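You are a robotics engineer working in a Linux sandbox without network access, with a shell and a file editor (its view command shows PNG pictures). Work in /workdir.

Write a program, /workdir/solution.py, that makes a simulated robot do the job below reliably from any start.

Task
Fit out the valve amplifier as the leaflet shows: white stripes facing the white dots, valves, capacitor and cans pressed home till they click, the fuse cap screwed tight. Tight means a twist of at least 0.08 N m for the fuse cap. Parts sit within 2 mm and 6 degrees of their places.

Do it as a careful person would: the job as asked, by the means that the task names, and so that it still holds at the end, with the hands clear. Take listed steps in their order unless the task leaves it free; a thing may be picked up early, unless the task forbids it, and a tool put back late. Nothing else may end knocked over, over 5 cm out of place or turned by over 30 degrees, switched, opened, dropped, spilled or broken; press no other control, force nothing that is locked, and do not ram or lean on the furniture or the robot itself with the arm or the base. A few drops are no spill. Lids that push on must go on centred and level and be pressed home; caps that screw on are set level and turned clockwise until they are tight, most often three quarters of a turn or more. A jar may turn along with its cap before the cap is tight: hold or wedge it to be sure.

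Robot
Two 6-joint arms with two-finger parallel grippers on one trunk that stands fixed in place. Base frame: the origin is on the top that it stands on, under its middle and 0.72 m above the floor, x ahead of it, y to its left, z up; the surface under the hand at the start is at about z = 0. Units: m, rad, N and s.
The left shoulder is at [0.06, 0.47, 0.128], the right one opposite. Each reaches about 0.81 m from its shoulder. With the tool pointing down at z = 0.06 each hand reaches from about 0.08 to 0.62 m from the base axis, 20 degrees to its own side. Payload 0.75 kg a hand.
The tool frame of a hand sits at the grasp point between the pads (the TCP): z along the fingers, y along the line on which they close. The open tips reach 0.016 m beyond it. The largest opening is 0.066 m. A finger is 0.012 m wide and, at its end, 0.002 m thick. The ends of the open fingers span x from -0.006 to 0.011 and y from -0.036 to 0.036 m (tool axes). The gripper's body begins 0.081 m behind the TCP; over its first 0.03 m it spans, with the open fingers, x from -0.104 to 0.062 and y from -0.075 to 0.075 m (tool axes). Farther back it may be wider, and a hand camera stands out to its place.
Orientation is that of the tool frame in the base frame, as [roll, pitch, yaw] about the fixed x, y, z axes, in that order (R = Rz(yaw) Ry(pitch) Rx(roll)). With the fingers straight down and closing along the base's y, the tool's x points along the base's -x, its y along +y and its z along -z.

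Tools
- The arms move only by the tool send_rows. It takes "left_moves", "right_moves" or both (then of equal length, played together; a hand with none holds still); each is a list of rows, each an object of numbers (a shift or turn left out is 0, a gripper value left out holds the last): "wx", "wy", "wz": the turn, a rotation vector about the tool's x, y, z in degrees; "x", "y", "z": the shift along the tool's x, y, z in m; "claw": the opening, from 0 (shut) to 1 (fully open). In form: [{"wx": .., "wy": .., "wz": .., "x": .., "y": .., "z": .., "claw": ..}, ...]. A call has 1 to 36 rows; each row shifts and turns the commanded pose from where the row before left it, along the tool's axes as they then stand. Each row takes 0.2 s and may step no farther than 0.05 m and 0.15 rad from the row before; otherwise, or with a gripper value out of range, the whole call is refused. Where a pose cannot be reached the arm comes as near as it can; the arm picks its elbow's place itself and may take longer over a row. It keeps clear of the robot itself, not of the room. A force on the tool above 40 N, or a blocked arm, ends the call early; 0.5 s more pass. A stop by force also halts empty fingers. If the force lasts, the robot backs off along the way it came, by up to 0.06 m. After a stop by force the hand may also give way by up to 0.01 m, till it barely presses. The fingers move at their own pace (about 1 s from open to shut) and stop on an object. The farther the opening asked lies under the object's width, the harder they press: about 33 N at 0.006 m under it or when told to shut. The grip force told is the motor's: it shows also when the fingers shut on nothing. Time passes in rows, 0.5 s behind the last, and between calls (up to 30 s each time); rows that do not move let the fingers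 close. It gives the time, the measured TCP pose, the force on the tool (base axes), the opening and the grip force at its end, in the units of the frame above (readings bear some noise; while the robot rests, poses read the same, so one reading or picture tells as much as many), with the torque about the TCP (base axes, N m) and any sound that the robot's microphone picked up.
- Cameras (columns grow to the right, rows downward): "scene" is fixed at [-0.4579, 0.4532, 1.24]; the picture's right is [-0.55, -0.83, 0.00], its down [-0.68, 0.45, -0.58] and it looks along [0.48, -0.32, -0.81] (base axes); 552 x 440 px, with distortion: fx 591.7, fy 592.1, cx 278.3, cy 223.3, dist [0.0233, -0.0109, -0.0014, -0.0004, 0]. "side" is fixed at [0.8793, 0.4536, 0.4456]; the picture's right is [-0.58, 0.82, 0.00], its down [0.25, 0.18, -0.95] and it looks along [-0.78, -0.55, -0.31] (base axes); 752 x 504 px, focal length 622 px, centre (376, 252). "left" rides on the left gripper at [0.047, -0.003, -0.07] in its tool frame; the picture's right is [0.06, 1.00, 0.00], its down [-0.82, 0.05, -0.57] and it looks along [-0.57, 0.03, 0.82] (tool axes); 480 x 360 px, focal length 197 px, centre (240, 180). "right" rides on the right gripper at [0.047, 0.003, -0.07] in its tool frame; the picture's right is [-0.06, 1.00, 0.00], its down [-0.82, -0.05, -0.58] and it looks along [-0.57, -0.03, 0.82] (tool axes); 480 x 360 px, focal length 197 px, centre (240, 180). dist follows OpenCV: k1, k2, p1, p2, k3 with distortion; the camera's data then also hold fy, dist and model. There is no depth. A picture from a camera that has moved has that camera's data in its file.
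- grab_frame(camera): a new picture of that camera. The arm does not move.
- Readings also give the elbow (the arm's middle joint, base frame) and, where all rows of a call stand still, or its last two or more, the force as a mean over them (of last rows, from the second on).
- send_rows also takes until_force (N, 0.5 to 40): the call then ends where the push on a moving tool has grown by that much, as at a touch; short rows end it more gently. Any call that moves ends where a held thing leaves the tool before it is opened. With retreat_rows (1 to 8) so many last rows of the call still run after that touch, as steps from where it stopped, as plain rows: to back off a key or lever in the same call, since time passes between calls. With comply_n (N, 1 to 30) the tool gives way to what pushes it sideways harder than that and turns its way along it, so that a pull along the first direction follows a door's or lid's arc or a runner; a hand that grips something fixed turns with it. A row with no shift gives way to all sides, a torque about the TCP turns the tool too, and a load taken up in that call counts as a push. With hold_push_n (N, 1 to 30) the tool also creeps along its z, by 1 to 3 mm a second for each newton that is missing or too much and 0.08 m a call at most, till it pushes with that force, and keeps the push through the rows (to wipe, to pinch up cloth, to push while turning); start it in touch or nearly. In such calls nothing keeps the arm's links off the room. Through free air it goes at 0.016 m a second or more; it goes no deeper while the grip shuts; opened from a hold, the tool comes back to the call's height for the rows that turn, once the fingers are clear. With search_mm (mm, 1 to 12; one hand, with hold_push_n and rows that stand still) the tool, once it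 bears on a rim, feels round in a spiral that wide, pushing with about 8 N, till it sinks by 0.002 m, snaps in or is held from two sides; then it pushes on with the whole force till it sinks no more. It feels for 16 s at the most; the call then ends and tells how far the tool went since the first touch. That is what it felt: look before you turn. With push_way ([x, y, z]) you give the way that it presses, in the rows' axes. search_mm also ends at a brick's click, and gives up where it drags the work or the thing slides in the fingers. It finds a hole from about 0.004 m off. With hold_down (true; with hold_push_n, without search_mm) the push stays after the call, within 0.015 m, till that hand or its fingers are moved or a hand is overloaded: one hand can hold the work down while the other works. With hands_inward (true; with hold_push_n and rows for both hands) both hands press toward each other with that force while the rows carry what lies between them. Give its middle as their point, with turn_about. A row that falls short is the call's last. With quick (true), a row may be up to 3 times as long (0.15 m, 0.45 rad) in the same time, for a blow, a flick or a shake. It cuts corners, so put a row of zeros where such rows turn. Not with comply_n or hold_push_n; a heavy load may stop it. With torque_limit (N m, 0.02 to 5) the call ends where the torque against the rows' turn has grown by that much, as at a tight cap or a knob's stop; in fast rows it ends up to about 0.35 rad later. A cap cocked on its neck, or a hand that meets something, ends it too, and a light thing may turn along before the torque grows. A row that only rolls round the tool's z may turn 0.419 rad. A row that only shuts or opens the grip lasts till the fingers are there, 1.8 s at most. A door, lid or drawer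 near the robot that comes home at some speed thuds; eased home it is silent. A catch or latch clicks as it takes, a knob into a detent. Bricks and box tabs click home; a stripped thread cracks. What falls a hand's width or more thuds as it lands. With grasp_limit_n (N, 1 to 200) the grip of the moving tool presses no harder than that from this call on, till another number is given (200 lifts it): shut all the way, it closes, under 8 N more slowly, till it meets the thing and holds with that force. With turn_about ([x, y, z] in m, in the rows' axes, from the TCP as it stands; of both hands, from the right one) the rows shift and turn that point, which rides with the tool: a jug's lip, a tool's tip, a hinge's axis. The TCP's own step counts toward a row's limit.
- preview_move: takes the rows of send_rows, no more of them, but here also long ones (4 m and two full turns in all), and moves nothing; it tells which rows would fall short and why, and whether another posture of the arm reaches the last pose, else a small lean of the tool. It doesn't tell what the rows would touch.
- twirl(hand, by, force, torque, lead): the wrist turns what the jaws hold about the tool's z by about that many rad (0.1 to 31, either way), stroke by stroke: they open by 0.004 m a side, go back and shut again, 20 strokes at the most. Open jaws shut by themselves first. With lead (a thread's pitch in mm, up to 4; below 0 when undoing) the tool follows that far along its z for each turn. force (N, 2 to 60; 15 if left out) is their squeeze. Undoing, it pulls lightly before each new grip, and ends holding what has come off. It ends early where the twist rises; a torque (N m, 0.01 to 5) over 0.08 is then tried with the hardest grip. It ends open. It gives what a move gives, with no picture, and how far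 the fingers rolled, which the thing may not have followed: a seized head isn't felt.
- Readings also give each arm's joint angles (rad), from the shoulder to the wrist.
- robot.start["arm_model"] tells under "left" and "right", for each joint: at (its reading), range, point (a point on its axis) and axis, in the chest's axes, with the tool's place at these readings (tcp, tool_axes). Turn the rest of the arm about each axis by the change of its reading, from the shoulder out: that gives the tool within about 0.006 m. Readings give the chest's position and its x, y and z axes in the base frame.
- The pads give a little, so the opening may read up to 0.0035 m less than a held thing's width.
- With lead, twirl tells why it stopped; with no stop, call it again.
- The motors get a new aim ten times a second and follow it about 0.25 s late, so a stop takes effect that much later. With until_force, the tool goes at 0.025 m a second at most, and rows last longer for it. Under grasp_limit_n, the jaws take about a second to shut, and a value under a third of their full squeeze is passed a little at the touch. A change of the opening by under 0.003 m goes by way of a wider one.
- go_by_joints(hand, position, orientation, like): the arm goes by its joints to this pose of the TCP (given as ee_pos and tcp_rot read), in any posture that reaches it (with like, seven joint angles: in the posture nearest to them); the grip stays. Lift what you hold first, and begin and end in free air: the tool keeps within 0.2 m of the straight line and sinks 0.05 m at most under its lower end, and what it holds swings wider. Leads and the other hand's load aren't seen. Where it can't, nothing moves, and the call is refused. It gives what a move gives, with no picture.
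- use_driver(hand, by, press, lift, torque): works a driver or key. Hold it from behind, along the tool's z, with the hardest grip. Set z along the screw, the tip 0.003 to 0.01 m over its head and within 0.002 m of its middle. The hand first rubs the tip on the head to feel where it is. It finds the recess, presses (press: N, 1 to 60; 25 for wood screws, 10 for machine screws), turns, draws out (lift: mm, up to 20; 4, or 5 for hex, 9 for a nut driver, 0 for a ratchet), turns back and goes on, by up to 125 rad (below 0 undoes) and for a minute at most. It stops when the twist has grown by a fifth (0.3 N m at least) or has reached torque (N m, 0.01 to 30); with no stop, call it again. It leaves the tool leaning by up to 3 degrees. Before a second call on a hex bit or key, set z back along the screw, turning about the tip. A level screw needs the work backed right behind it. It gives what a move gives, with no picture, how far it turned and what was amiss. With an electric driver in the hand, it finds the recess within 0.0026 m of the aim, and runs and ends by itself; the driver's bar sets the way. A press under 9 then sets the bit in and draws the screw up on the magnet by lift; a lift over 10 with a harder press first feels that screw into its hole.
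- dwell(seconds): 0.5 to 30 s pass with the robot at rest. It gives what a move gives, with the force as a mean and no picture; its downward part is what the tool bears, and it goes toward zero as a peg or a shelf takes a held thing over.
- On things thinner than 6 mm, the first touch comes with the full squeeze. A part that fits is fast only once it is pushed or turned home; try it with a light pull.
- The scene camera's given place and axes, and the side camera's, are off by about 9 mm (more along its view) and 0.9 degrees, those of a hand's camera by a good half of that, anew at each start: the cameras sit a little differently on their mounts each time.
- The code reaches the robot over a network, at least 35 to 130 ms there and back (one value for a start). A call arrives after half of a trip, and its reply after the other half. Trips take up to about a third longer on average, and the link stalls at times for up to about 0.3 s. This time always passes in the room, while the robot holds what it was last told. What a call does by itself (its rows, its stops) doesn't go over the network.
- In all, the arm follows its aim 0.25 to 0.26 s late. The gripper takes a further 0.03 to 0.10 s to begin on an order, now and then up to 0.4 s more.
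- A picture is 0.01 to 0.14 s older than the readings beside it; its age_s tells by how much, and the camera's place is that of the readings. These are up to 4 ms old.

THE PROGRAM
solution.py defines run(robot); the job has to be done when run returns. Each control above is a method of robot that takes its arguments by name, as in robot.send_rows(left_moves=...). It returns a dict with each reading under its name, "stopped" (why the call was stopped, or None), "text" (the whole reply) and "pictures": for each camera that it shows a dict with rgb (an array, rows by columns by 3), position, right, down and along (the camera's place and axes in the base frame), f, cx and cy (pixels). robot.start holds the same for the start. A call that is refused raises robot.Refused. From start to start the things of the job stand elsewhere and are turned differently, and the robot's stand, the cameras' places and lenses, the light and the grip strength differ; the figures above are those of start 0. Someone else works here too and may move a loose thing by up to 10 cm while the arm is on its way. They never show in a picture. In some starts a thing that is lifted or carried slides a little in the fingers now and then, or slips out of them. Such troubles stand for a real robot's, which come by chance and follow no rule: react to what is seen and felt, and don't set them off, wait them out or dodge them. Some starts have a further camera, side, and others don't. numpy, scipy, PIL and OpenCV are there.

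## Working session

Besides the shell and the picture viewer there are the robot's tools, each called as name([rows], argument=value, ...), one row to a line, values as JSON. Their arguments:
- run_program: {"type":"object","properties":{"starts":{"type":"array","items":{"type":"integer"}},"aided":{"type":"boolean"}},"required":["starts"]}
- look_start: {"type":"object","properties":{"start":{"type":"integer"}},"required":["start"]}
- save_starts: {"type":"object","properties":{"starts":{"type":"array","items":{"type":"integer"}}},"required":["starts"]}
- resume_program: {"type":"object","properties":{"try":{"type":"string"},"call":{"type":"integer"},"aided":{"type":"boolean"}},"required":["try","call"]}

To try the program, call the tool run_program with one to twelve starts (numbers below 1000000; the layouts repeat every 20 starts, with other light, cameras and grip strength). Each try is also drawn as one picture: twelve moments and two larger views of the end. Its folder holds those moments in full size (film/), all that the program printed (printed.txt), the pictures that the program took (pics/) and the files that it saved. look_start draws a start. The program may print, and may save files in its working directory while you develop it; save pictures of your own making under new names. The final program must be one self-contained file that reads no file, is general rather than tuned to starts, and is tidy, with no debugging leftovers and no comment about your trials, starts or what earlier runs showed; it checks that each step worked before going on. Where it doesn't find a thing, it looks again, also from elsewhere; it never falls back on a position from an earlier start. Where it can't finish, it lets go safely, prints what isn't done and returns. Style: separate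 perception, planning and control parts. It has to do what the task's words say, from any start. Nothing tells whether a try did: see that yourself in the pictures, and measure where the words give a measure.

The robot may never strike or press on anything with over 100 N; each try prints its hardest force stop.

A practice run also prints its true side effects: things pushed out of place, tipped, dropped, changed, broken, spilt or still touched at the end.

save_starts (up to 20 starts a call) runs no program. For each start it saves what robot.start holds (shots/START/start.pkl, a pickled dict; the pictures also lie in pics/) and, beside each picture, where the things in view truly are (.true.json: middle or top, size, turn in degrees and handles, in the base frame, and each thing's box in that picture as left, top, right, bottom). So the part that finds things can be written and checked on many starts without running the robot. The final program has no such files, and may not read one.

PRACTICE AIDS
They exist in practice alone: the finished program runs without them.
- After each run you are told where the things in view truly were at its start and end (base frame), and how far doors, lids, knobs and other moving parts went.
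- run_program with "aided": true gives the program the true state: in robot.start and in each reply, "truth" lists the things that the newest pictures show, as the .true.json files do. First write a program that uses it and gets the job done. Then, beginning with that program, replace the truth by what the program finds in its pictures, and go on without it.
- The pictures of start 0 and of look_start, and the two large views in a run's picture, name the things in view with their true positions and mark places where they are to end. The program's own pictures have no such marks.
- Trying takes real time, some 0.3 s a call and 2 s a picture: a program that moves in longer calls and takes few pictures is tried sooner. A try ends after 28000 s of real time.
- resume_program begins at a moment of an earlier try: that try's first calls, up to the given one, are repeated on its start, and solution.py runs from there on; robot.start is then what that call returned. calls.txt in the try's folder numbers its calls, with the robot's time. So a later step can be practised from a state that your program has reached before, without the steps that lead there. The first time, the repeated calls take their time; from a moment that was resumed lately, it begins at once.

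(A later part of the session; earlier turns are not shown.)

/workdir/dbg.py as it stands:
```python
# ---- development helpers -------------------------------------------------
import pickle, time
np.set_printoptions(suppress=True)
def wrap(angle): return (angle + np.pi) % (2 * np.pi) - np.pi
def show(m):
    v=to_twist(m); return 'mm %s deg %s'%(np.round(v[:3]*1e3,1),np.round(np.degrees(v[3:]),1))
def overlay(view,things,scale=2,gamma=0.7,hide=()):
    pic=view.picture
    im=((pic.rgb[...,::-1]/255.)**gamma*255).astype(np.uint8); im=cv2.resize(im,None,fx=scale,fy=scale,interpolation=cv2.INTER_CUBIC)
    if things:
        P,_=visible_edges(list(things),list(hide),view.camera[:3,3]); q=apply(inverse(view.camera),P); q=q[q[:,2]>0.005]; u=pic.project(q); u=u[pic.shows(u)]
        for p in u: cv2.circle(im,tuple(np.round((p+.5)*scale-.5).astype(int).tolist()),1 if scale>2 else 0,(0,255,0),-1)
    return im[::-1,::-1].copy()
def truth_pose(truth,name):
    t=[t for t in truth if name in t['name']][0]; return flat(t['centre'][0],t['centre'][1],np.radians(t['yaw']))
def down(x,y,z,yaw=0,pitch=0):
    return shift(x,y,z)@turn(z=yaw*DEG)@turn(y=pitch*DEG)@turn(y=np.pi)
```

```bash
cd /workdir && ls && ls src src_v4 && wc -l src/*.py && cat build.sh
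```

```text
a1.py
a2.py
a3.pkl
a3.py
acc.py
b0.py
b1.pkl
b1.py
b2.py
b3.py
build.sh
cal.py
cal2.py
chk.py
core.py
d1.py
dbg.py
dcore.py
dr.py
dr1.py
dr2.py
dr3.py
dr4.py
edg.py
ev.py
ev2.py
exp2.py
exp3.py
exp4.py
exp5.py
exp6.py
exp7.py
exp_tail.py
f1.py
f2.py
f3.py
fd.py
fu.py
g1.py
geo.py
h1.py
inj1.py
inj2.py
inj3.py
instr.py
kin.py
lv.py
ly1.py
mont.py
mp.py
ov.py
ov2.py
pics
plot.py
r1.py
r2.py
runs
s1.py
shots
sl1.py
sl2.py
sl3.py
sl4.py
sl_a.pkl
sl_b.pkl
sm.py
solution.py
sp.py
sp0.pkl
sp1.pkl
sp2.py
sp3.py
sp4.py
src
src_v1
src_v2
src_v3
src_v4
st1.py
st2.py
st3.py
st4.py
st5.py
start0
stripes.pkl
t1.py
t2.py
tail.py
v
v1.py
src:
10_geometry.py
20_shapes.py
25_models.py
30_picture.py
40_scene.py
50_plan.py
60_arm.py
70_hand.py
80_job.py
90_run.py

src_v4:
10_geometry.py
20_shapes.py
25_models.py
30_picture.py
40_scene.py
50_plan.py
60_arm.py
70_hand.py
80_job.py
90_run.py
   76 src/10_geometry.py
   96 src/20_shapes.py
  125 src/25_models.py
  167 src/30_picture.py
  345 src/40_scene.py
  148 src/50_plan.py
  135 src/60_arm.py
  335 src/70_hand.py
  148 src/80_job.py
    6 src/90_run.py
 1581 total
#!/bin/bash
cd /workdir; cat src/*.py > core.py; cat core.py dbg.py > dcore.py; cat dcore.py "$@" > solution.py
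```

```bash
cd /workdir && cat src/10_geometry.py src/20_shapes.py src/25_models.py src/30_picture.py
```

```text
import collections
import contextlib
import copy
import itertools
import re

import cv2
import numpy as np
from scipy.spatial.transform import Rotation

MM = 1e-3
DEG = np.pi / 180


# ---------------------------------------------------------------------------
# Geometry: poses are 4x4 matrices, twists are [shift, rotation vector].
# ---------------------------------------------------------------------------

def pose(rot=np.eye(3), pos=(0, 0, 0)):
    m = np.eye(4)
    m[:3, :3], m[:3, 3] = rot, pos
    return m


def shift(x=0.0, y=0.0, z=0.0):
    return pose(pos=(x, y, z))


def turn(x=0.0, y=0.0, z=0.0):
    return pose(cv2.Rodrigues(np.array([x, y, z], float))[0])


def flat(x, y, yaw):
    return shift(x, y) @ turn(z=yaw)


def inverse(m):
    return pose(m[:3, :3].T, -m[:3, :3].T @ m[:3, 3])


def from_twist(v):
    return shift(*v[:3]) @ turn(*v[3:])


def to_twist(m):
    return np.r_[m[:3, 3], Rotation.from_matrix(m[:3, :3]).as_rotvec()]


def apply(m, points):
    return np.asarray(points, float) @ m[:3, :3].T + m[:3, 3]


def adjoint(m):
    """Maps a small twist given in the frame m to the frame that m is given in."""
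    rot = m[:3, :3]
    return np.block([[rot, np.cross(m[:3, 3], rot.T).T], [np.zeros((3, 3)), rot]])


def from_axes(axes, pos):
    u, _, vt = np.linalg.svd(np.array(axes, float).T)
    return pose(u @ vt, pos)


def heading(m):
    return np.arctan2(m[1, 0], m[0, 0])


def norm(v, axis=-1):
    return np.linalg.norm(v, axis=axis)


def spread(shifts, turns):
    """Covariance of a twist from its standard deviations."""
    return np.diag(np.r_[np.broadcast_to(shifts, 3), np.broadcast_to(turns, 3)] ** 2)


# ---------------------------------------------------------------------------
# Shapes: the edges that a thing shows and the solids with which it hides others.
# ---------------------------------------------------------------------------

class Shape:
    """Edge and solid model of a rigid thing; all sizes are given in millimetres."""

    def __init__(self):
        self.points, self.tangents = np.zeros((0, 3)), np.zeros((0, 3))
        self.walls, self.tubes, self.boxes = [], [], []

    def _add(self, points, tangents):
        self.points = np.vstack([self.points, points * MM])
        self.tangents = np.vstack([self.tangents, tangents])
        return self

    def line(self, a, b, step=5.0):
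        a, b = np.array(a, float), np.array(b, float)
        n = int(np.ceil(norm(b - a) / step))
        t = (np.arange(n)[:, None] + 0.5) / n
        return self._add(a + t * (b - a), np.tile((b - a) / norm(b - a), (n, 1)))

    def circle(self, z, r, at=(0, 0)):
        n = int(10 + 1.5 * r)
        a = (np.arange(n) + 0.5) * 2 * np.pi / n
        c, s = np.cos(a), np.sin(a)
        return self._add(np.c_[at[0] + r * c, at[1] + r * s, np.full(n, z)], np.c_[-s, c, 0 * a])

    def rectangle(self, z, half_x, half_y):
        corners = [(-half_x, -half_y, z), (half_x, -half_y, z), (half_x, half_y, z), (-half_x, half_y, z)]
        for a, b in zip(corners, corners[1:] + corners[:1]):
            self.line(a, b)
        return self

    def wall(self, profile, at=(0, 0), step=2.5):
        """A turned surface, [(z, radius), ...]; its outline depends on where it is seen from."""
        for (z0, r0), (z1, r1) in zip(profile, profile[1:]):
            n = int(np.ceil(np.hypot(z1 - z0, r1 - r0) / step))
            for t in (np.arange(n) + 0.5) / n:
                self.walls.append((at[0] * MM, at[1] * MM, (z0 + t * (z1 - z0)) * MM, (r0 + t * (r1 - r0)) * MM,
                                   (r1 - r0) / (z1 - z0)))
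        return self

    def solid(self, z0, z1, outer, inner=0.0, at=(0, 0)):
        self.tubes.append(np.array([*at, z0, z1, outer, inner]) * MM)
        return self

    def box(self, low, high):
        self.boxes.append(np.array([low, high]) * MM)
        return self

    def tube(self, z0, z1, outer, inner=0.0, at=(0, 0)):
        for r in (outer, inner) if inner else (outer,):
            self.circle(z0, r, at).circle(z1, r, at)
        return self.wall([(z0, outer), (z1, outer)], at, 4.0).solid(z0, z1, outer, inner, at)

    def outline(self, eye):
        """Points and tangents of the edges that face a viewer at eye."""
        points, tangents = [self.points], [self.tangents]
        if self.walls:
            x, y, z, r, slope = np.array(self.walls).T
            reach = (r + slope * (eye[2] - z)) / np.hypot(eye[0] - x, eye[1] - y)
            for side in (-1, 1):
                a = np.arctan2(eye[1] - y, eye[0] - x) + side * np.arccos(np.clip(reach, -1, 1))
                c, s, seen = np.cos(a), np.sin(a), abs(reach) < 0.98
                points.append(np.c_[x + r * c, y + r * s, z][seen])
                tangents.append(np.c_[slope * c, slope * s, np.ones(len(z))][seen])
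        points, tangents = np.vstack(points), np.vstack(tangents)
        seen = ~self.hides(points, eye)
        return points[seen], tangents[seen]

    def hides(self, points, eye, margin=-0.05 * MM):
        """Which of the points lie behind this shape's solids, grown by margin."""
        ray = eye - points
        ray[abs(ray) < 1e-9] = 1e-9
        hidden = np.zeros(len(points), bool)
        for x, y, z0, z1, outer, inner in self.tubes:
            t = np.sort(np.clip((np.array([z0 - margin, z1 + margin])[:, None] - points[:, 2]) / ray[:, 2], 0, 1), 0)
            a, b = points[:, :2] - (x, y) + t[:, :, None] * ray[:, :2]
            along = np.clip(-(a * (b - a)).sum(1) / (((b - a) ** 2).sum(1) + 1e-14), 0, 1)
            hidden |= ((t[1] > t[0]) & (norm(a + along[:, None] * (b - a)) < outer + margin)
                       & (np.maximum(norm(a), norm(b)) > inner - margin))
        for low, high in self.boxes:
            t = np.sort([(low - margin - points) / ray, (high + margin - points) / ray], 0)
            hidden |= np.minimum(t[1].min(1), 1) > np.maximum(t[0].max(1), 0)
        return hidden

    def top_near(self, points, reach):
        """Height of the tallest solid within reach of the points, as seen from above."""
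        flat_points = points[:, :2]
        tops = [z1 for x, y, _, z1, outer, _ in self.tubes if norm(flat_points - (x, y)).min() < outer + reach]
        tops += [high[2] for low, high in self.boxes
                 if norm(flat_points - np.clip(flat_points, low[:2], high[:2])).min() < reach]
        return max(tops, default=0.0)


# ---------------------------------------------------------------------------
# The kit, in millimetres. A fixture's frame lies on the table under its middle, x to the right
# and y away from the robot. A part's frame lies at its foot; a stripe faces its -y.
# ---------------------------------------------------------------------------

DECK = 56.0    # height of the chassis' top
BOARD = 9.0    # height of a board's top
OCTAL_SOCKETS = [(-56, 40), (0, 40), (56, 40)]
NOVAL_SOCKETS = [(0, -38), (56, -38), (112, -38)]
RING = (-64, -38)
FUSE_HOLDER = (-126, -38)


def chassis_shape():
    shape = Shape().rectangle(DECK, 158.5, 78.3).box((-158, -78, 0), (158, 78, DECK - 2))
    for at in OCTAL_SOCKETS:
        shape.tube(DECK, DECK + 12, 17.75, 11.3, at).circle(DECK, 4.1, (at[0], 16.2))
    for at in NOVAL_SOCKETS:
        shape.tube(DECK, DECK + 10.2, 12.5, 7.4, at)
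    shape.tube(DECK, DECK + 12.3, 21.2, 19.1, RING)
    shape.tube(DECK, DECK + 10.7, 11.9, 0, FUSE_HOLDER).tube(DECK + 10.7, DECK + 19.9, 6.8, 4.6, FUSE_HOLDER)
    return shape.box((-157, 9, DECK), (-95, 70, 116)).box((95, 9, DECK), (157, 70, 110))


def large_board_shape():
    shape = Shape().rectangle(BOARD, 84.5, 104.5)
    for at in (-40, 68), (40, 68), (-40, 0):
        shape.tube(BOARD, 21.5, 15.5, 11.3, at)
    return shape.tube(BOARD, 23.4, 8.9, 4.8, (40, -68))


def small_board_shape():
    shape = Shape().rectangle(BOARD, 74.5, 104.5)
    for y in -66, 0, 66:
        shape.tube(BOARD, 16.5, 12, 7.4, (-34, y))
    return shape


def valve_base_shape():
    return Shape().tube(12, 32, 16.4).solid(0, 12, 10).circle(35.4, 15.1)


def rectifier_shape():
    shape = valve_base_shape().solid(36, 88, 10).circle(88.6, 12.5)
    return shape.wall([(88.6, 12.5), (92, 11.6), (95, 9.4), (97, 6.5)], step=1.5).solid(88.6, 93, 10.8).solid(93, 96, 7)


def output_shape():
    return valve_base_shape().solid(36, 87, 10).circle(87.6, 11.6).solid(78, 83, 13)


def cap_shape():
    shape = Shape().circle(25.6, 11.4).circle(0, 12.1)
    return shape.wall([(0, 12.1), (24, 12.1)], step=4).solid(0, 23, 12.1).solid(23, 25.5, 11.3)


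def capacitor_shape():
    shape = Shape().tube(2, 56.7, 17.4).solid(0, 2, 17)
    return shape.circle(58.5, 13.9).circle(45, 17.5).circle(48.7, 17.5)


def preamp_shape():
    shape = Shape().circle(51.3, 8.5).circle(44, 10.1).solid(44, 48.5, 9.9).solid(48.5, 51, 8.3)
    return shape.wall([(10, 10.6), (44, 10.3), (48, 10)], step=4).solid(0, 44, 7)


def can_shape():
    shape = Shape().circle(63.4, 13.4).circle(63.4, 5.8).circle(0.5, 15.6)
    return shape.wall([(1, 15.5), (50, 15)], step=4).solid(0.5, 50, 14.9).solid(50, 63.3, 13.3)


class Kind:
    """A sort of part. The fingertips come down to the height grip, where it is width wide.

    flanks are further outlines, (from, to, radius), that show when it lies on its side.
    """

    def __init__(self, name, shape, radius, height, grip, width, striped=False, flanks=()):
        self.name, self.shape, self.striped = name, shape, striped
        self.radius, self.height, self.grip, self.width = radius * MM, height * MM, grip * MM, width * MM
        self.side_shape = copy.deepcopy(shape)
        for z0, z1, r in flanks:
            self.side_shape.wall([(z0, r), (z1, r)])


RECTIFIER = Kind("rectifier", rectifier_shape(), 19.5, 98, 58, 38, True, [(1, 11, 10.2), (46, 79, 10.2)])
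OUTPUT = Kind("output valve", output_shape(), 16.5, 91, 58, 30, True, [(1, 11, 10.2), (46, 76, 10.2), (36, 78, 15)])
CAPACITOR = Kind("capacitor", capacitor_shape(), 17.5, 58, 34, 35)
FUSE = Kind("fuse", Shape().tube(0, 32.3, 3), 3, 32, 23, 6)
CAP = Kind("fuse cap", cap_shape(), 12.5, 26, 13, 25)
PREAMP = Kind("preamp valve", preamp_shape(), 10.5, 53, 28, 21)
CAN = Kind("can", can_shape(), 15.5, 63, 40, 31)

# What each board is packed with: kind and the place of its foot.
LARGE_BOARD_KIT = [(RECTIFIER, (-40, 68, 10)), (OUTPUT, (40, 68, 10)), (OUTPUT, (-40, 0, 10)),
                   (CAPACITOR, (40, 0, 9)), (FUSE, (40, -68, 9)), (CAP, (-40, -68, 9))]
SMALL_BOARD_KIT = [(kind, (x, y, z)) for kind, x, z in ((PREAMP, -34, 10), (CAN, 34, 9)) for y in (-66, 0, 66)]
LEAFLET_ROOM = 115  # the leaflet stands behind the small board: the hands go no farther than this from its middle

FINGERTIP = 16 * MM  # how far the tips reach beyond the TCP
OPENING = 66 * MM


def finger_corners(opening, side):
    """Near and far corner of a fingertip and the ends of the edges that rise from them, in mm (tool axes)."""
    corners = np.array([(8.98, 0.25, 16.04), (-0.84, -0.1, 15.18), (14.43, 13.54, -12), (-19.09, 4.96, -35)])
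    return (corners + (0, opening / MM / 2, 0)) * (1, side, 1)


def hand_bulges(opening):
    """Lowest points and radii of upright cylinders that enclose the hand (tool axes)."""
    half = opening / MM / 2
    finger = [(4, half, 16, 6), (0, half + 4, -12, 12), (0, half + 9, -40, 19), (0, 55, -81, 25)]
    return np.array([(-82, 0, -81, 25), (52, 0, -78, 14)]
                    + [(x, side * y, z, r) for x, y, z, r in finger for side in (1, -1)]) * MM


def fingers_shape(opening):
    shape = Shape()
    for side in 1, -1:
        near, far, near_end, far_end = finger_corners(opening, side)
        shape.line(near, far, 0.7).line(near, near_end, 1.2).line(far, far_end, 1.8)
    return shape


# ---------------------------------------------------------------------------
# Perception: fitting edge models to pictures.
# ---------------------------------------------------------------------------

class Picture:
    """A camera picture with its lens and its edges."""

    BINS = 8

    def __init__(self, data):
        self.rgb = np.asarray(data["rgb"])
        self.height, self.width = self.rgb.shape[:2]
        self.focal = np.array([data["f"], data.get("fy", data["f"])])
        self.centre = np.array([data["cx"], data["cy"]]) - 0.5
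        self.dist = data.get("dist")
        self.given_pose = from_axes([data["right"], data["down"], data["along"]], data["position"])
        self.smooth = cv2.GaussianBlur(self.rgb.astype(np.float32), (0, 0), 0.7)
        self.blocked = np.zeros((self.height, self.width), bool)
        self.distances = self._edge_distances()

    def _edge_distances(self):
        """For each direction of edge, the distance from every pixel to the nearest such edge."""
        soft = cv2.GaussianBlur(self.smooth, (0, 0), 0.6)
        gain = 250 / (soft.mean(2, keepdims=True) + 15)
        dx, dy = (cv2.Sobel(soft, cv2.CV_32F, i, 1 - i) * gain for i in (1, 0))
        best = (dx ** 2 + dy ** 2).argmax(2)[..., None]
        dx, dy = (np.take_along_axis(d, best, 2)[..., 0] for d in (dx, dy))
        edges = cv2.Canny(dx.astype(np.int16), dy.astype(np.int16), 50, 90, L2gradient=True) > 0
        direction = np.arctan2(dy, dx) * self.BINS / np.pi
        maps = []
        for k in range(self.BINS):
            near = abs((direction - k + self.BINS / 2) % self.BINS - self.BINS / 2) < 1
            maps.append(cv2.distanceTransform((~(edges & near)).astype(np.uint8), cv2.DIST_L2, 3))
        return np.array(maps)

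    def project(self, points):
        p = points[..., :2] / np.maximum(points[..., 2:], 1e-3)
        if self.dist is not None:
            k1, k2, p1, p2, k3 = self.dist
            x, y, r2 = p[..., 0], p[..., 1], np.minimum((p ** 2).sum(-1), 1.5)
            g = 1 + r2 * (k1 + r2 * (k2 + r2 * k3))
            p = np.stack([x * g + 2 * p1 * x * y + p2 * (r2 + 2 * x * x),
                          y * g + 2 * p2 * x * y + p1 * (r2 + 2 * y * y)], -1)
        return p * self.focal + self.centre

    def index(self, pixels):
        return (np.clip(np.rint(pixels[..., 1]), 0, self.height - 1).astype(int),
                np.clip(np.rint(pixels[..., 0]), 0, self.width - 1).astype(int))

    def shows(self, pixels):
        inside = ((pixels > 3) & (pixels < (self.width - 4, self.height - 4))).all(-1)
        return inside & ~self.blocked[self.index(pixels)]

    def colours(self, pixels):
        pixels = pixels.astype(np.float32)
        return cv2.remap(self.smooth, pixels[..., 0], pixels[..., 1], cv2.INTER_LINEAR,
                         borderMode=cv2.BORDER_REPLICATE)

    def normals(self, points, tangents):
        along = self.project(points + 1e-4 * tangents) - self.project(points)
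        return along[..., ::-1] * (1, -1) / (norm(along)[..., None] + 1e-12)

    def closeness(self, pixels, normals, reach):
        """From 1 on an edge of the same direction down to 0 at reach pixels from one."""
        k = np.rint(np.arctan2(normals[..., 1], normals[..., 0]) * self.BINS / np.pi).astype(int) % self.BINS
        return np.maximum(1 - self.distances[(k, *self.index(pixels))] / reach, 0)

    def find_edges(self, pixels, normals, reach):
        """Offset along each normal to the likeliest edge, and that edge's weight (0: none)."""
        steps = np.arange(-reach - 1, reach + 1.01, 0.5)
        line = pixels[:, None] + steps[:, None] * normals[:, None]
        side = (normals[:, ::-1] * (-1, 1))[:, None]
        profile = sum(self.colours(line + k * side) for k in (-1, 0, 1)) / 3
        slope = norm(profile[:, 2:] - profile[:, :-2])
        before, middle, after = slope[:, :-2], slope[:, 1:-1], slope[:, 2:]
        contrast = np.minimum(middle / (profile[:, 2:-2].mean(2) + 15), 0.25)
        steps = steps[2:-2]
        merit = ((middle >= before) & (middle > after)) * contrast * np.exp(-(steps / reach) ** 2)
        pick = np.arange(len(pixels)), merit.argmax(1)
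        bend = np.minimum(before[pick] - 2 * middle[pick] + after[pick], -1e-6)
        offset = steps[pick[1]] + np.clip(0.25 * (before[pick] - after[pick]) / bend, -0.5, 0.5)
        return offset, (merit[pick] > 0) * (contrast[pick] > 0.05) * np.minimum(contrast[pick] / 0.2, 1)


class Fit:
    """Pose of a thing in a camera's frame, with what the picture alone says about its twist."""

    def __init__(self, where, information, support, count):
        self.pose, self.information, self.support, self.count = where, information, support, count


class Fitter:
    """Fits a pose to views: pairs of a picture and a function that gives the edges to be seen at a pose.

    The pose is that of the thing in the camera's frame; twists are in the thing's own frame.
    """

    EDGE_NOISE = 1.0  # pixels; generous, as the errors of neighbouring points go together

    def __init__(self, views, guess, covariance):
        self.views, self.guess = views, guess
        values, vectors = np.linalg.eigh(covariance)
        self.basis = vectors * np.sqrt(np.maximum(values, 1e-14))

    def _pose(self, state):
        return self.guess @ from_twist(self.basis @ state)

    def _edges(self, state):
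        """For each view: the picture, pixels, normals and the pixels' derivatives by the twist."""
        where = self._pose(state)
        for picture, edges in self.views:
            points, tangents = edges(where)
            seen = apply(where, points)
            keep = (seen[:, 2] > 10 * MM) & picture.shows(picture.project(seen))
            if keep.any():
                points, seen = points[keep], seen[keep]
                pixels = picture.project(seen)
                moves = [np.tile(e, (len(points), 1)) for e in np.eye(3)] + [np.cross(e, points) for e in np.eye(3)]
                slopes = np.stack([picture.project(seen + 1e-5 * m @ where[:3, :3].T) - pixels for m in moves], -1)
                yield picture, pixels, picture.normals(seen, tangents[keep] @ where[:3, :3].T), slopes / 1e-5

    def _search(self, keep):
        """A few distinct starting states, from a random search that narrows down."""
        views = [(picture, pixels[::n], normals[::n], slopes[::n] @ self.basis)
                 for picture, pixels, normals, slopes in self._edges(np.zeros(6))
                 for n in [1 + len(pixels) // 250]]
        if not views:
            return []
        slopes = np.concatenate([v[3] for v in views])
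        gains, axes = np.linalg.eigh(np.einsum("nij,nik->jk", slopes, slopes) / len(slopes))
        gains = np.sqrt(np.maximum(gains, 1e-9))  # pixels moved by one standard deviation
        rng = np.random.default_rng(0)
        states = np.vstack([np.zeros(6), rng.normal(0, 1.3, (2500, 6)) * np.minimum(gains / 3, 1)])
        for reach in (10, 6, 4, 2.5):
            merit = np.zeros(len(states))
            for picture, pixels, normals, moves in views:
                moved = pixels + (states @ (moves @ axes).reshape(-1, 6).T).reshape(len(states), -1, 2)
                merit += picture.closeness(moved, normals, reach).sum(1)
            states = states[np.argsort(0.003 * (states ** 2).sum(1) - merit / len(slopes))]
            best = []
            while len(states) and len(best) < 12:
                best.append(states[0])
                states = states[norm((states - states[0]) * gains) > 0.5 * reach]
            jitter = rng.normal(0, 1, (len(best), 100, 6)) * np.minimum(0.2 * reach / gains, 0.7)
            states = np.vstack([best, (np.array(best)[:, None] + jitter).reshape(-1, 6)])
        return [axes @ s for s in best[:keep]]

    def _refine(self, state):
        for reach in (3, 3, 2, 2, 1.5, 1.5):
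            information, pull, found, count = np.zeros((6, 6)), np.zeros(6), 0.0, 0
            for picture, pixels, normals, slopes in self._edges(state):
                offset, weight = picture.find_edges(pixels, normals, reach)
                found += ((weight > 0) * np.exp(-(offset / 0.9) ** 2)).sum()
                count += len(pixels)
                weight = weight / (1 + (offset / (0.33 * reach)) ** 2) / self.EDGE_NOISE ** 2
                rows = np.einsum("ni,nij->nj", normals, slopes)
                information += rows.T @ (rows * weight[:, None])
                pull += rows.T @ (weight * offset)
            state = state + np.linalg.solve(self.basis.T @ information @ self.basis + np.eye(6),
                                            self.basis.T @ pull - state)
        return Fit(self._pose(state), information, found / max(count, 1), count), state

    def fit(self, starts=3):
        results = [self._refine(s) for s in [np.zeros(6)] + (self._search(starts) if starts else [])]
        return max(results, key=lambda r: r[0].support - 0.003 * r[1] @ r[1])[0]
```

```bash
cd /workdir && cat src/40_scene.py
```

```text
# ---------------------------------------------------------------------------
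# Perception: what lies where, as each hand sees it.
# ---------------------------------------------------------------------------

class Fixture:
    """The chassis or a board, with the parts that stand on it or near it."""

    def __init__(self, name, shape, top, kit=(), room=np.inf):
        self.name, self.shape, self.top = name, shape, top * MM
        self.room = room * MM  # how far behind its middle a hand may go
        self.pose = None       # where a camera last saw it
        self.moves = 0         # how often it was missed there
        self.parts = []
        for kind, foot in kit:
            Part(kind, self, foot)

    def shown(self):
        return [(self.shape, np.eye(4))] + [(p.shape, p.place) for p in self.parts if not p.lost]

    def gap(self, points):
        """How far points of its own frame lie outside its footprint."""
        return norm(np.maximum(abs(points[..., :2]) - abs(self.shape.points[:, :2]).max(0), 0))


class Part:
    """A loose part; place is its pose on its host, which is a fixture or a hand's eye."""

    def __init__(self, kind, board, foot):
        self.kind, self.host = kind, None
        self.board, self.home = board, shift(*np.array(foot) * MM)
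        self.stripe_seen = False  # whether place has been turned to the stripe
        self.put(board, self.home)

    @property
    def shape(self):
        return self.kind.side_shape if self.fallen else self.kind.shape

    def put(self, host, place, fallen=False):
        if self.host is not None:
            self.host.parts.remove(self)
        host.parts.append(self)
        self.host, self.place, self.lost = host, place, False
        self.fallen = fallen                # whether it lies on its side or has been picked up so
        self.seat, self.fast = None, False  # the leaflet's seat that it is in, and whether it is home there

    def lose(self, host, place):
        """Marks it as missing, to be looked for round that place."""
        self.put(host, place)
        self.lost, self.stripe_seen = True, False


def visible_edges(shown, others, eye):
    """Edges of the shown (shape, pose) pairs that none of these or of the others hides from the eye."""
    points, tangents, owners = [], [], []
    for k, (shape, where) in enumerate(shown):
        p, t = shape.outline(apply(inverse(where), eye))
        points.append(apply(where, p))
        tangents.append(t @ where[:3, :3].T)
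        owners.append(np.full(len(p), k))
    points, tangents, owners = np.vstack(points), np.vstack(tangents), np.concatenate(owners)
    seen = np.ones(len(points), bool)
    for k, (shape, where) in enumerate(shown + others):
        back = inverse(where)
        seen &= (owners == k) | ~shape.hides(apply(back, points), apply(back, eye), 0.3 * MM)
    return points[seen], tangents[seen]


def fit_shapes(view, shown, others, guess, covariance, starts=3):
    """Fits the frame that carries the shown shapes. guess and others are given in the readings' frame."""
    to_camera = inverse(view.camera)
    others = [(shape, to_camera @ where) for shape, where in others]

    def edges(where):
        back = inverse(where)
        return visible_edges(shown, [(shape, back @ other) for shape, other in others], back[:3, 3])

    fit = Fitter([(view.picture, edges)], to_camera @ guess, covariance).fit(starts)
    fit.pose = view.camera @ fit.pose
    fit.covariance = np.linalg.solve(np.eye(6) + covariance @ fit.information, covariance)
    return fit


def search_plane(view, shown, plane, extent, step, turns, keep, allowed=None):
    """The likeliest distinct poses of the shown shapes, slid by up to extent along a plane and turned.

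    allowed tells which of some points on the plane are worth trying.
    """
    picture, to_camera = view.picture, inverse(view.camera) @ plane
    eye = inverse(to_camera)[:3, 3]
    grid = lambda ticks: np.array([(x, y, 0.0) for x in ticks for y in ticks])
    tile, tiles = grid((np.arange(16) - 7.5) * step), int(np.ceil(extent / (16 * step) - 0.5))
    blur = 2 + step * picture.focal[0] / norm(eye)
    found = []
    for centre in grid(np.arange(-tiles, tiles + 1) * 16 * step):
        offsets = tile[allowed(apply(plane, centre + tile))] if allowed else tile
        if not len(offsets):
            continue
        for quarter, angles in itertools.groupby(turns, lambda angle: round(angle / (90 * DEG))):
            points, tangents = visible_edges(shown, [], apply(turn(z=-quarter * 90 * DEG), eye - centre))
            n = 1 + len(points) // 130
            for angle in angles:
                where = to_camera @ flat(*centre[:2], angle)
                seen = apply(where, points[::n])
                normals = picture.normals(seen, tangents[::n] @ where[:3, :3].T)
                pixels = picture.project(seen + (offsets @ to_camera[:3, :3].T)[:, None])
                merit = ((picture.closeness(pixels, normals, blur) - 0.25) * picture.shows(pixels)).mean(1)
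                found.append((merit.max(), *(centre + offsets[merit.argmax()])[:2], angle))
    best = []
    for _, x, y, angle in sorted(found, reverse=True):
        if len(best) < keep and all(np.hypot(x - a, y - b) > 5 * step or np.cos(angle - c) < 0 for a, b, c in best):
            best.append((x, y, angle))
    return [plane @ flat(*place) for place in best]


def find_stripe(view, where, others):
    """By how much a valve's stripe is turned from its frame's -y, and how plainly its two edges show."""
    angles = np.arange(-180, 180) * DEG
    outward = np.c_[np.sin(angles), -np.cos(angles), 0 * angles]
    rings = (15.8, 30.5), (16.5, 30.5), (17, 29), (17, 26), (17, 23)  # over the base's rim and down its wall
    points = apply(where, [(outward * r + (0, 0, z)) * MM for r, z in rings])
    pixels = view.picture.project(apply(inverse(view.camera), points))
    eye = view.camera[:3, 3]
    towards = apply(inverse(where), eye) * (1, 1, 0)
    seen = (outward @ towards > 18 * MM + 0.1 * norm(towards)) & view.picture.shows(pixels).all(0)
    for shape, other in others:
        seen &= ~shape.hides(apply(inverse(other), points[2]), apply(inverse(other), eye))
    around = lambda values, low, high: np.mean([np.roll(values, -k) for k in range(low, high + 1)], 0)
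    white = np.log(view.picture.colours(pixels).min(2) + 15).mean(0)
    step = around(white, 1, 5) - around(white, -5, -1)
    up, down = np.maximum(np.roll(step, 12), 0), np.maximum(-np.roll(step, -12), 0)
    contrast = np.sqrt(up * down) * (around(seen, -17, 17) == 1)
    k = contrast.argmax()
    weight = np.maximum(np.roll(up + down, 6 - k)[:13] - 0.6 * (up + down)[k], 1e-9)
    return angles[k] + weight @ np.arange(-6, 7) * DEG / weight.sum(), contrast[k]


class View:
    """A picture of a hand camera and the tool pose read with it."""

    def __init__(self, picture, tool, mount):
        self.picture, self.tool, self.camera = picture, tool, tool @ mount

    def blank(self, things):
        """Blocks out the edges of known things, (shape, pose) pairs, so that they pass for nothing else."""
        points, tangents = visible_edges(things, [], self.camera[:3, 3])
        ends = apply(inverse(self.camera), np.stack([points - 2.5 * MM * tangents, points + 2.5 * MM * tangents], 1))
        lines = np.rint(self.picture.project(ends[ends[..., 2].min(1) > 20 * MM])).astype(np.int32)
        self.picture.blocked |= cv2.polylines(np.zeros(self.picture.blocked.shape, np.uint8), lines, False, 1, 3) > 0


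Sighting = collections.namedtuple("Sighting", "evidence support middle host place fallen")


def loose_spread(kind, play, tilt):
    """Covariance of a part's twist where it may be off by play and tilted about its middle."""
    lever = adjoint(shift(z=kind.height / 2))
    return lever @ spread(play, [tilt, tilt, 0]) @ lever.T


class Track:
    """A fixture's pose in the frame of one arm's readings.

    The readings are off by an error that changes slowly with the posture. The track takes that
    error in, and grows less sure of it as the arm moves.
    """

    def __init__(self, where, covariance, tool, moves):
        self.pose, self.covariance, self.tool, self.moves = where, covariance, tool, moves

    def covariance_at(self, tool):
        step = to_twist(inverse(self.tool) @ tool)
        way, angle = norm(step[:3]), norm(step[3:])
        drift = spread(0.5 * MM + 0.02 * way + 0.003 * angle, 0.2 * DEG + 0.06 * way + 0.01 * angle)
        lever = adjoint(inverse(self.pose) @ tool)
        return self.covariance + lever @ drift @ lever.T


class Eye:
    """A hand camera: how it is mounted, where it sees the fixtures, and what the hand holds."""

    def __init__(self, arm, first_picture, fixtures):
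        self.arm, self.fixtures = arm, fixtures
        self.tracks, self.parts = {}, []
        self.given_mount = inverse(arm.tool) @ Picture(first_picture).given_pose
        self.mount = self.given_mount

    def calibrate(self, shots):
        """Finds the camera's true place from the fingers' outlines in (picture data, opening) pairs."""
        lever = adjoint(self.given_mount)
        covariance = lever @ spread(4.5 * MM, 0.4 * DEG) @ lever.T
        views = []
        for data, opening in shots:
            floor = int(0.4 * np.median(data["rgb"][20:120]))  # blanks the edges within the dark fingers
            shape = fingers_shape(opening)
            views.append((Picture(dict(data, rgb=np.maximum(data["rgb"], floor))),
                          lambda where, shape=shape: (shape.points, shape.tangents)))
        fit = Fitter(views, inverse(self.given_mount), covariance).fit(6)
        self.mount = inverse(fit.pose)
        return fit.support

    def view(self, data, tool, opening):
        picture = Picture(data)
        mask = np.zeros(picture.blocked.shape, np.uint8)
        for side in 1, -1:
            corners = apply(inverse(self.mount), finger_corners(opening, side) * MM)
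            near, far, near_end, far_end = picture.project(corners)
            outline = [near, far, far + 8 * (far_end - far), near + 12 * (near_end - near)]
            cv2.fillPoly(mask, [np.array(outline, np.int32)], 1)
        picture.blocked = cv2.dilate(mask, np.ones((7, 7) if opening > 10 * MM else (1, 1))) > 0
        return View(picture, tool, self.mount)

    def look(self):
        return self.view(self.arm.grab(), self.arm.tool, self.arm.opening)

    def knows(self, fixture):
        return fixture in self.tracks and self.tracks[fixture].moves == fixture.moves

    def layout(self):
        """The fixtures' poses: from this camera where it is up to date, else as last seen by either."""
        return {f: self.tracks[f].pose if self.knows(f) else f.pose for f in self.fixtures if f.pose is not None}

    def where(self, thing):
        """The pose of a part or a seat in the frame of this arm's readings."""
        return (self.arm.tool if thing.host is self else self.layout()[thing.host]) @ thing.place

    def solids(self, without):
        """Shapes and poses of all known things but those named."""
        layout = self.layout()
        parts = [p for host in [self, *layout] for p in host.parts if not p.lost and p not in without]
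        return ([(f.shape, where) for f, where in layout.items() if f not in without]
                + [(p.shape, self.where(p)) for p in parts])

    def ground(self, point):
        """The fixture nearest to a point, and the place under the point on that fixture or the table."""
        local = {f: apply(inverse(where), point) for f, where in self.layout().items()}
        host = min(local, key=lambda f: f.gap(local[f]))
        return host, shift(*local[host][:2], 0 if host.gap(local[host]) else host.top)

    def _fit_fixture(self, fixture, view, guess, covariance):
        return fit_shapes(view, fixture.shown(), self.solids([fixture, *fixture.parts]), guess, covariance)

    def _fit_part(self, part, view, guess, covariance):
        return fit_shapes(view, [(part.shape, np.eye(4))], self.solids([part]), guess, covariance)

    def _track(self, fixture, view, fit):
        correction = self.arm.level(fit.pose[:3, 2])
        view.tool, view.camera, fixture.pose = (correction @ m for m in (view.tool, view.camera, fit.pose))
        self.tracks[fixture] = Track(fixture.pose, fit.covariance, view.tool, fixture.moves)

    def find(self, fixture, view):
        """Searches the table under the hand for a fixture that roughly faces the robot."""
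        plane = flat(*view.tool[:2, 3], -90 * DEG)
        guesses = search_plane(view, fixture.shown(), plane, 0.15, 4 * MM, np.arange(-42, 43, 3) * DEG, 4)
        covariance = spread([7 * MM, 7 * MM, 10 * MM], [3 * DEG, 3 * DEG, 2 * DEG])
        fit = max((self._fit_fixture(fixture, view, guess, covariance) for guess in guesses),
                  key=lambda fit: (fit.support - 0.3) * fit.count)
        found = fit.support > 0.52 and fit.count > 300
        if found:
            self._track(fixture, view, fit)
        return found

    def follow(self, fixture, view):
        """Brings a fixture's track up to date if it is in view; False if it isn't where it was."""
        track = self.tracks[fixture]
        fit = self._fit_fixture(fixture, view, track.pose, track.covariance_at(view.tool))
        if fit.count >= 80:
            if fit.support < 0.42:
                fixture.moves += 1
                return False
            self._track(fixture, view, fit)
        return True

    def _guesses(self, part, view, shown, turns, extent):
        """Frames on the fixtures or the table, near a lost part's last place, in which the shown shapes may be."""
        layout, known, chassis = self.layout(), self.solids([part]), self.fixtures[0]
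        for level in BOARD / 2, DECK:
            def in_sight(points):
                hidden = [shape.hides(apply(inverse(where) @ shift(z=part.kind.radius), points),
                                      apply(inverse(where), view.camera[:3, 3])) for shape, where in known]
                on_deck = chassis.gap(apply(inverse(layout[chassis]), points)) == 0
                return ~np.any(hidden, 0) & (on_deck == (level == DECK))

            plane = layout[part.host] @ shift(*part.place[:2, 3], level * MM)
            for guess in search_plane(view, shown, plane, extent, 2.5 * MM, turns, 8, in_sight):
                host, place = self.ground(guess[:3, 3])
                yield host, layout[host] @ place @ turn(z=heading(inverse(layout[host]) @ guess))

    def spot(self, part, view, extent):
        """Where a lost part may stand or lie within extent of its last place, the likeliest sighting first."""
        kind, known, last = part.kind, self.solids([part]), self.where(part)[:3, 3]
        lying = shift(z=kind.radius) @ turn(y=90 * DEG) @ shift(z=-kind.height / 2)
        postures = [(False, kind.shape, np.eye(4), [0], spread([4 * MM, 4 * MM, 0], 0)),
                    (True, kind.side_shape, lying, np.arange(0, 360, 10) * DEG, loose_spread(kind, 3 * MM, 7 * DEG))]
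        view.blank(known)
        found = []
        for fallen, shape, posture, turns, covariance in postures:
            for host, guess in self._guesses(part, view, [(shape, posture)], turns, extent):
                fit = fit_shapes(view, [(shape, np.eye(4))], known, guess @ posture, covariance, starts=1)
                middle, to_host = apply(fit.pose, (0, 0, kind.height / 2)), inverse(self.layout()[host])
                near = norm((middle - last)[:2]) < extent + 10 * MM and apply(to_host, middle)[1] < host.room
                if near and fit.count > 15 and fit.support > 0.45:
                    evidence = (fit.support - 0.35) * fit.count
                    found.append(Sighting(evidence, fit.support, middle, host, to_host @ fit.pose, fallen))
        return sorted(found, key=lambda sighting: -sighting.evidence)

    def _refine(self, part, fit, support):
        if fit.support > support:
            part.place = part.place @ inverse(self.where(part)) @ fit.pose
        return fit.support > support

    def check_standing(self, part, view):
        """Refines the place of a standing part; False if it doesn't show there."""
        lever = adjoint(inverse(part.place))
        drift = np.diag(lever @ self.tracks[part.host].covariance_at(view.tool) @ lever.T)[:3] ** 0.5
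        covariance = spread(np.maximum(drift - 1 * MM, 0) + (1.5 * MM, 1.5 * MM, 0), 0)
        return self._refine(part, self._fit_part(part, view, self.where(part), covariance), 0.42)

    def check_loose(self, part, view, play=3 * MM):
        """Refines the pose of a part that stands on nothing; False if it doesn't show there."""
        covariance = loose_spread(part.kind, play, 3 * DEG)
        return self._refine(part, self._fit_part(part, view, self.where(part), covariance), 0.42)

    def check_held(self, part, view):
        """Measures how a part sits between the pads, in which it can slide down and swing."""
        def fit_with(sag, slide, swing):
            where = shift(*view.tool[:3, 2] * sag) @ self.where(part)
            lever = adjoint(inverse(where) @ view.tool @ shift(z=FINGERTIP - 5 * MM))
            covariance = spread([1.2 * MM, 0.5 * MM, slide], [0.7 * DEG, swing, 0])
            return self._fit_part(part, view, where, lever @ covariance @ lever.T)

        fit = fit_with(0, 1.5 * MM, 2 * DEG)
        if fit.support < 0.75:
            slid = fit_with(part.kind.height / 8, part.kind.height / 8, 4 * DEG if fit.support > 0.45 else 8 * DEG)
            if (slid.support - fit.support) * fit.count > 3:
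                fit = slid
        return self._refine(part, fit, 0.45)

    def check_stripe(self, part, view):
        """Turns a valve's frame to its stripe if this view shows it plainly."""
        angle, contrast = find_stripe(view, self.where(part), self.solids([part]))
        if contrast > 0.19:
            part.place = part.place @ turn(z=angle)
            part.stripe_seen = True
```

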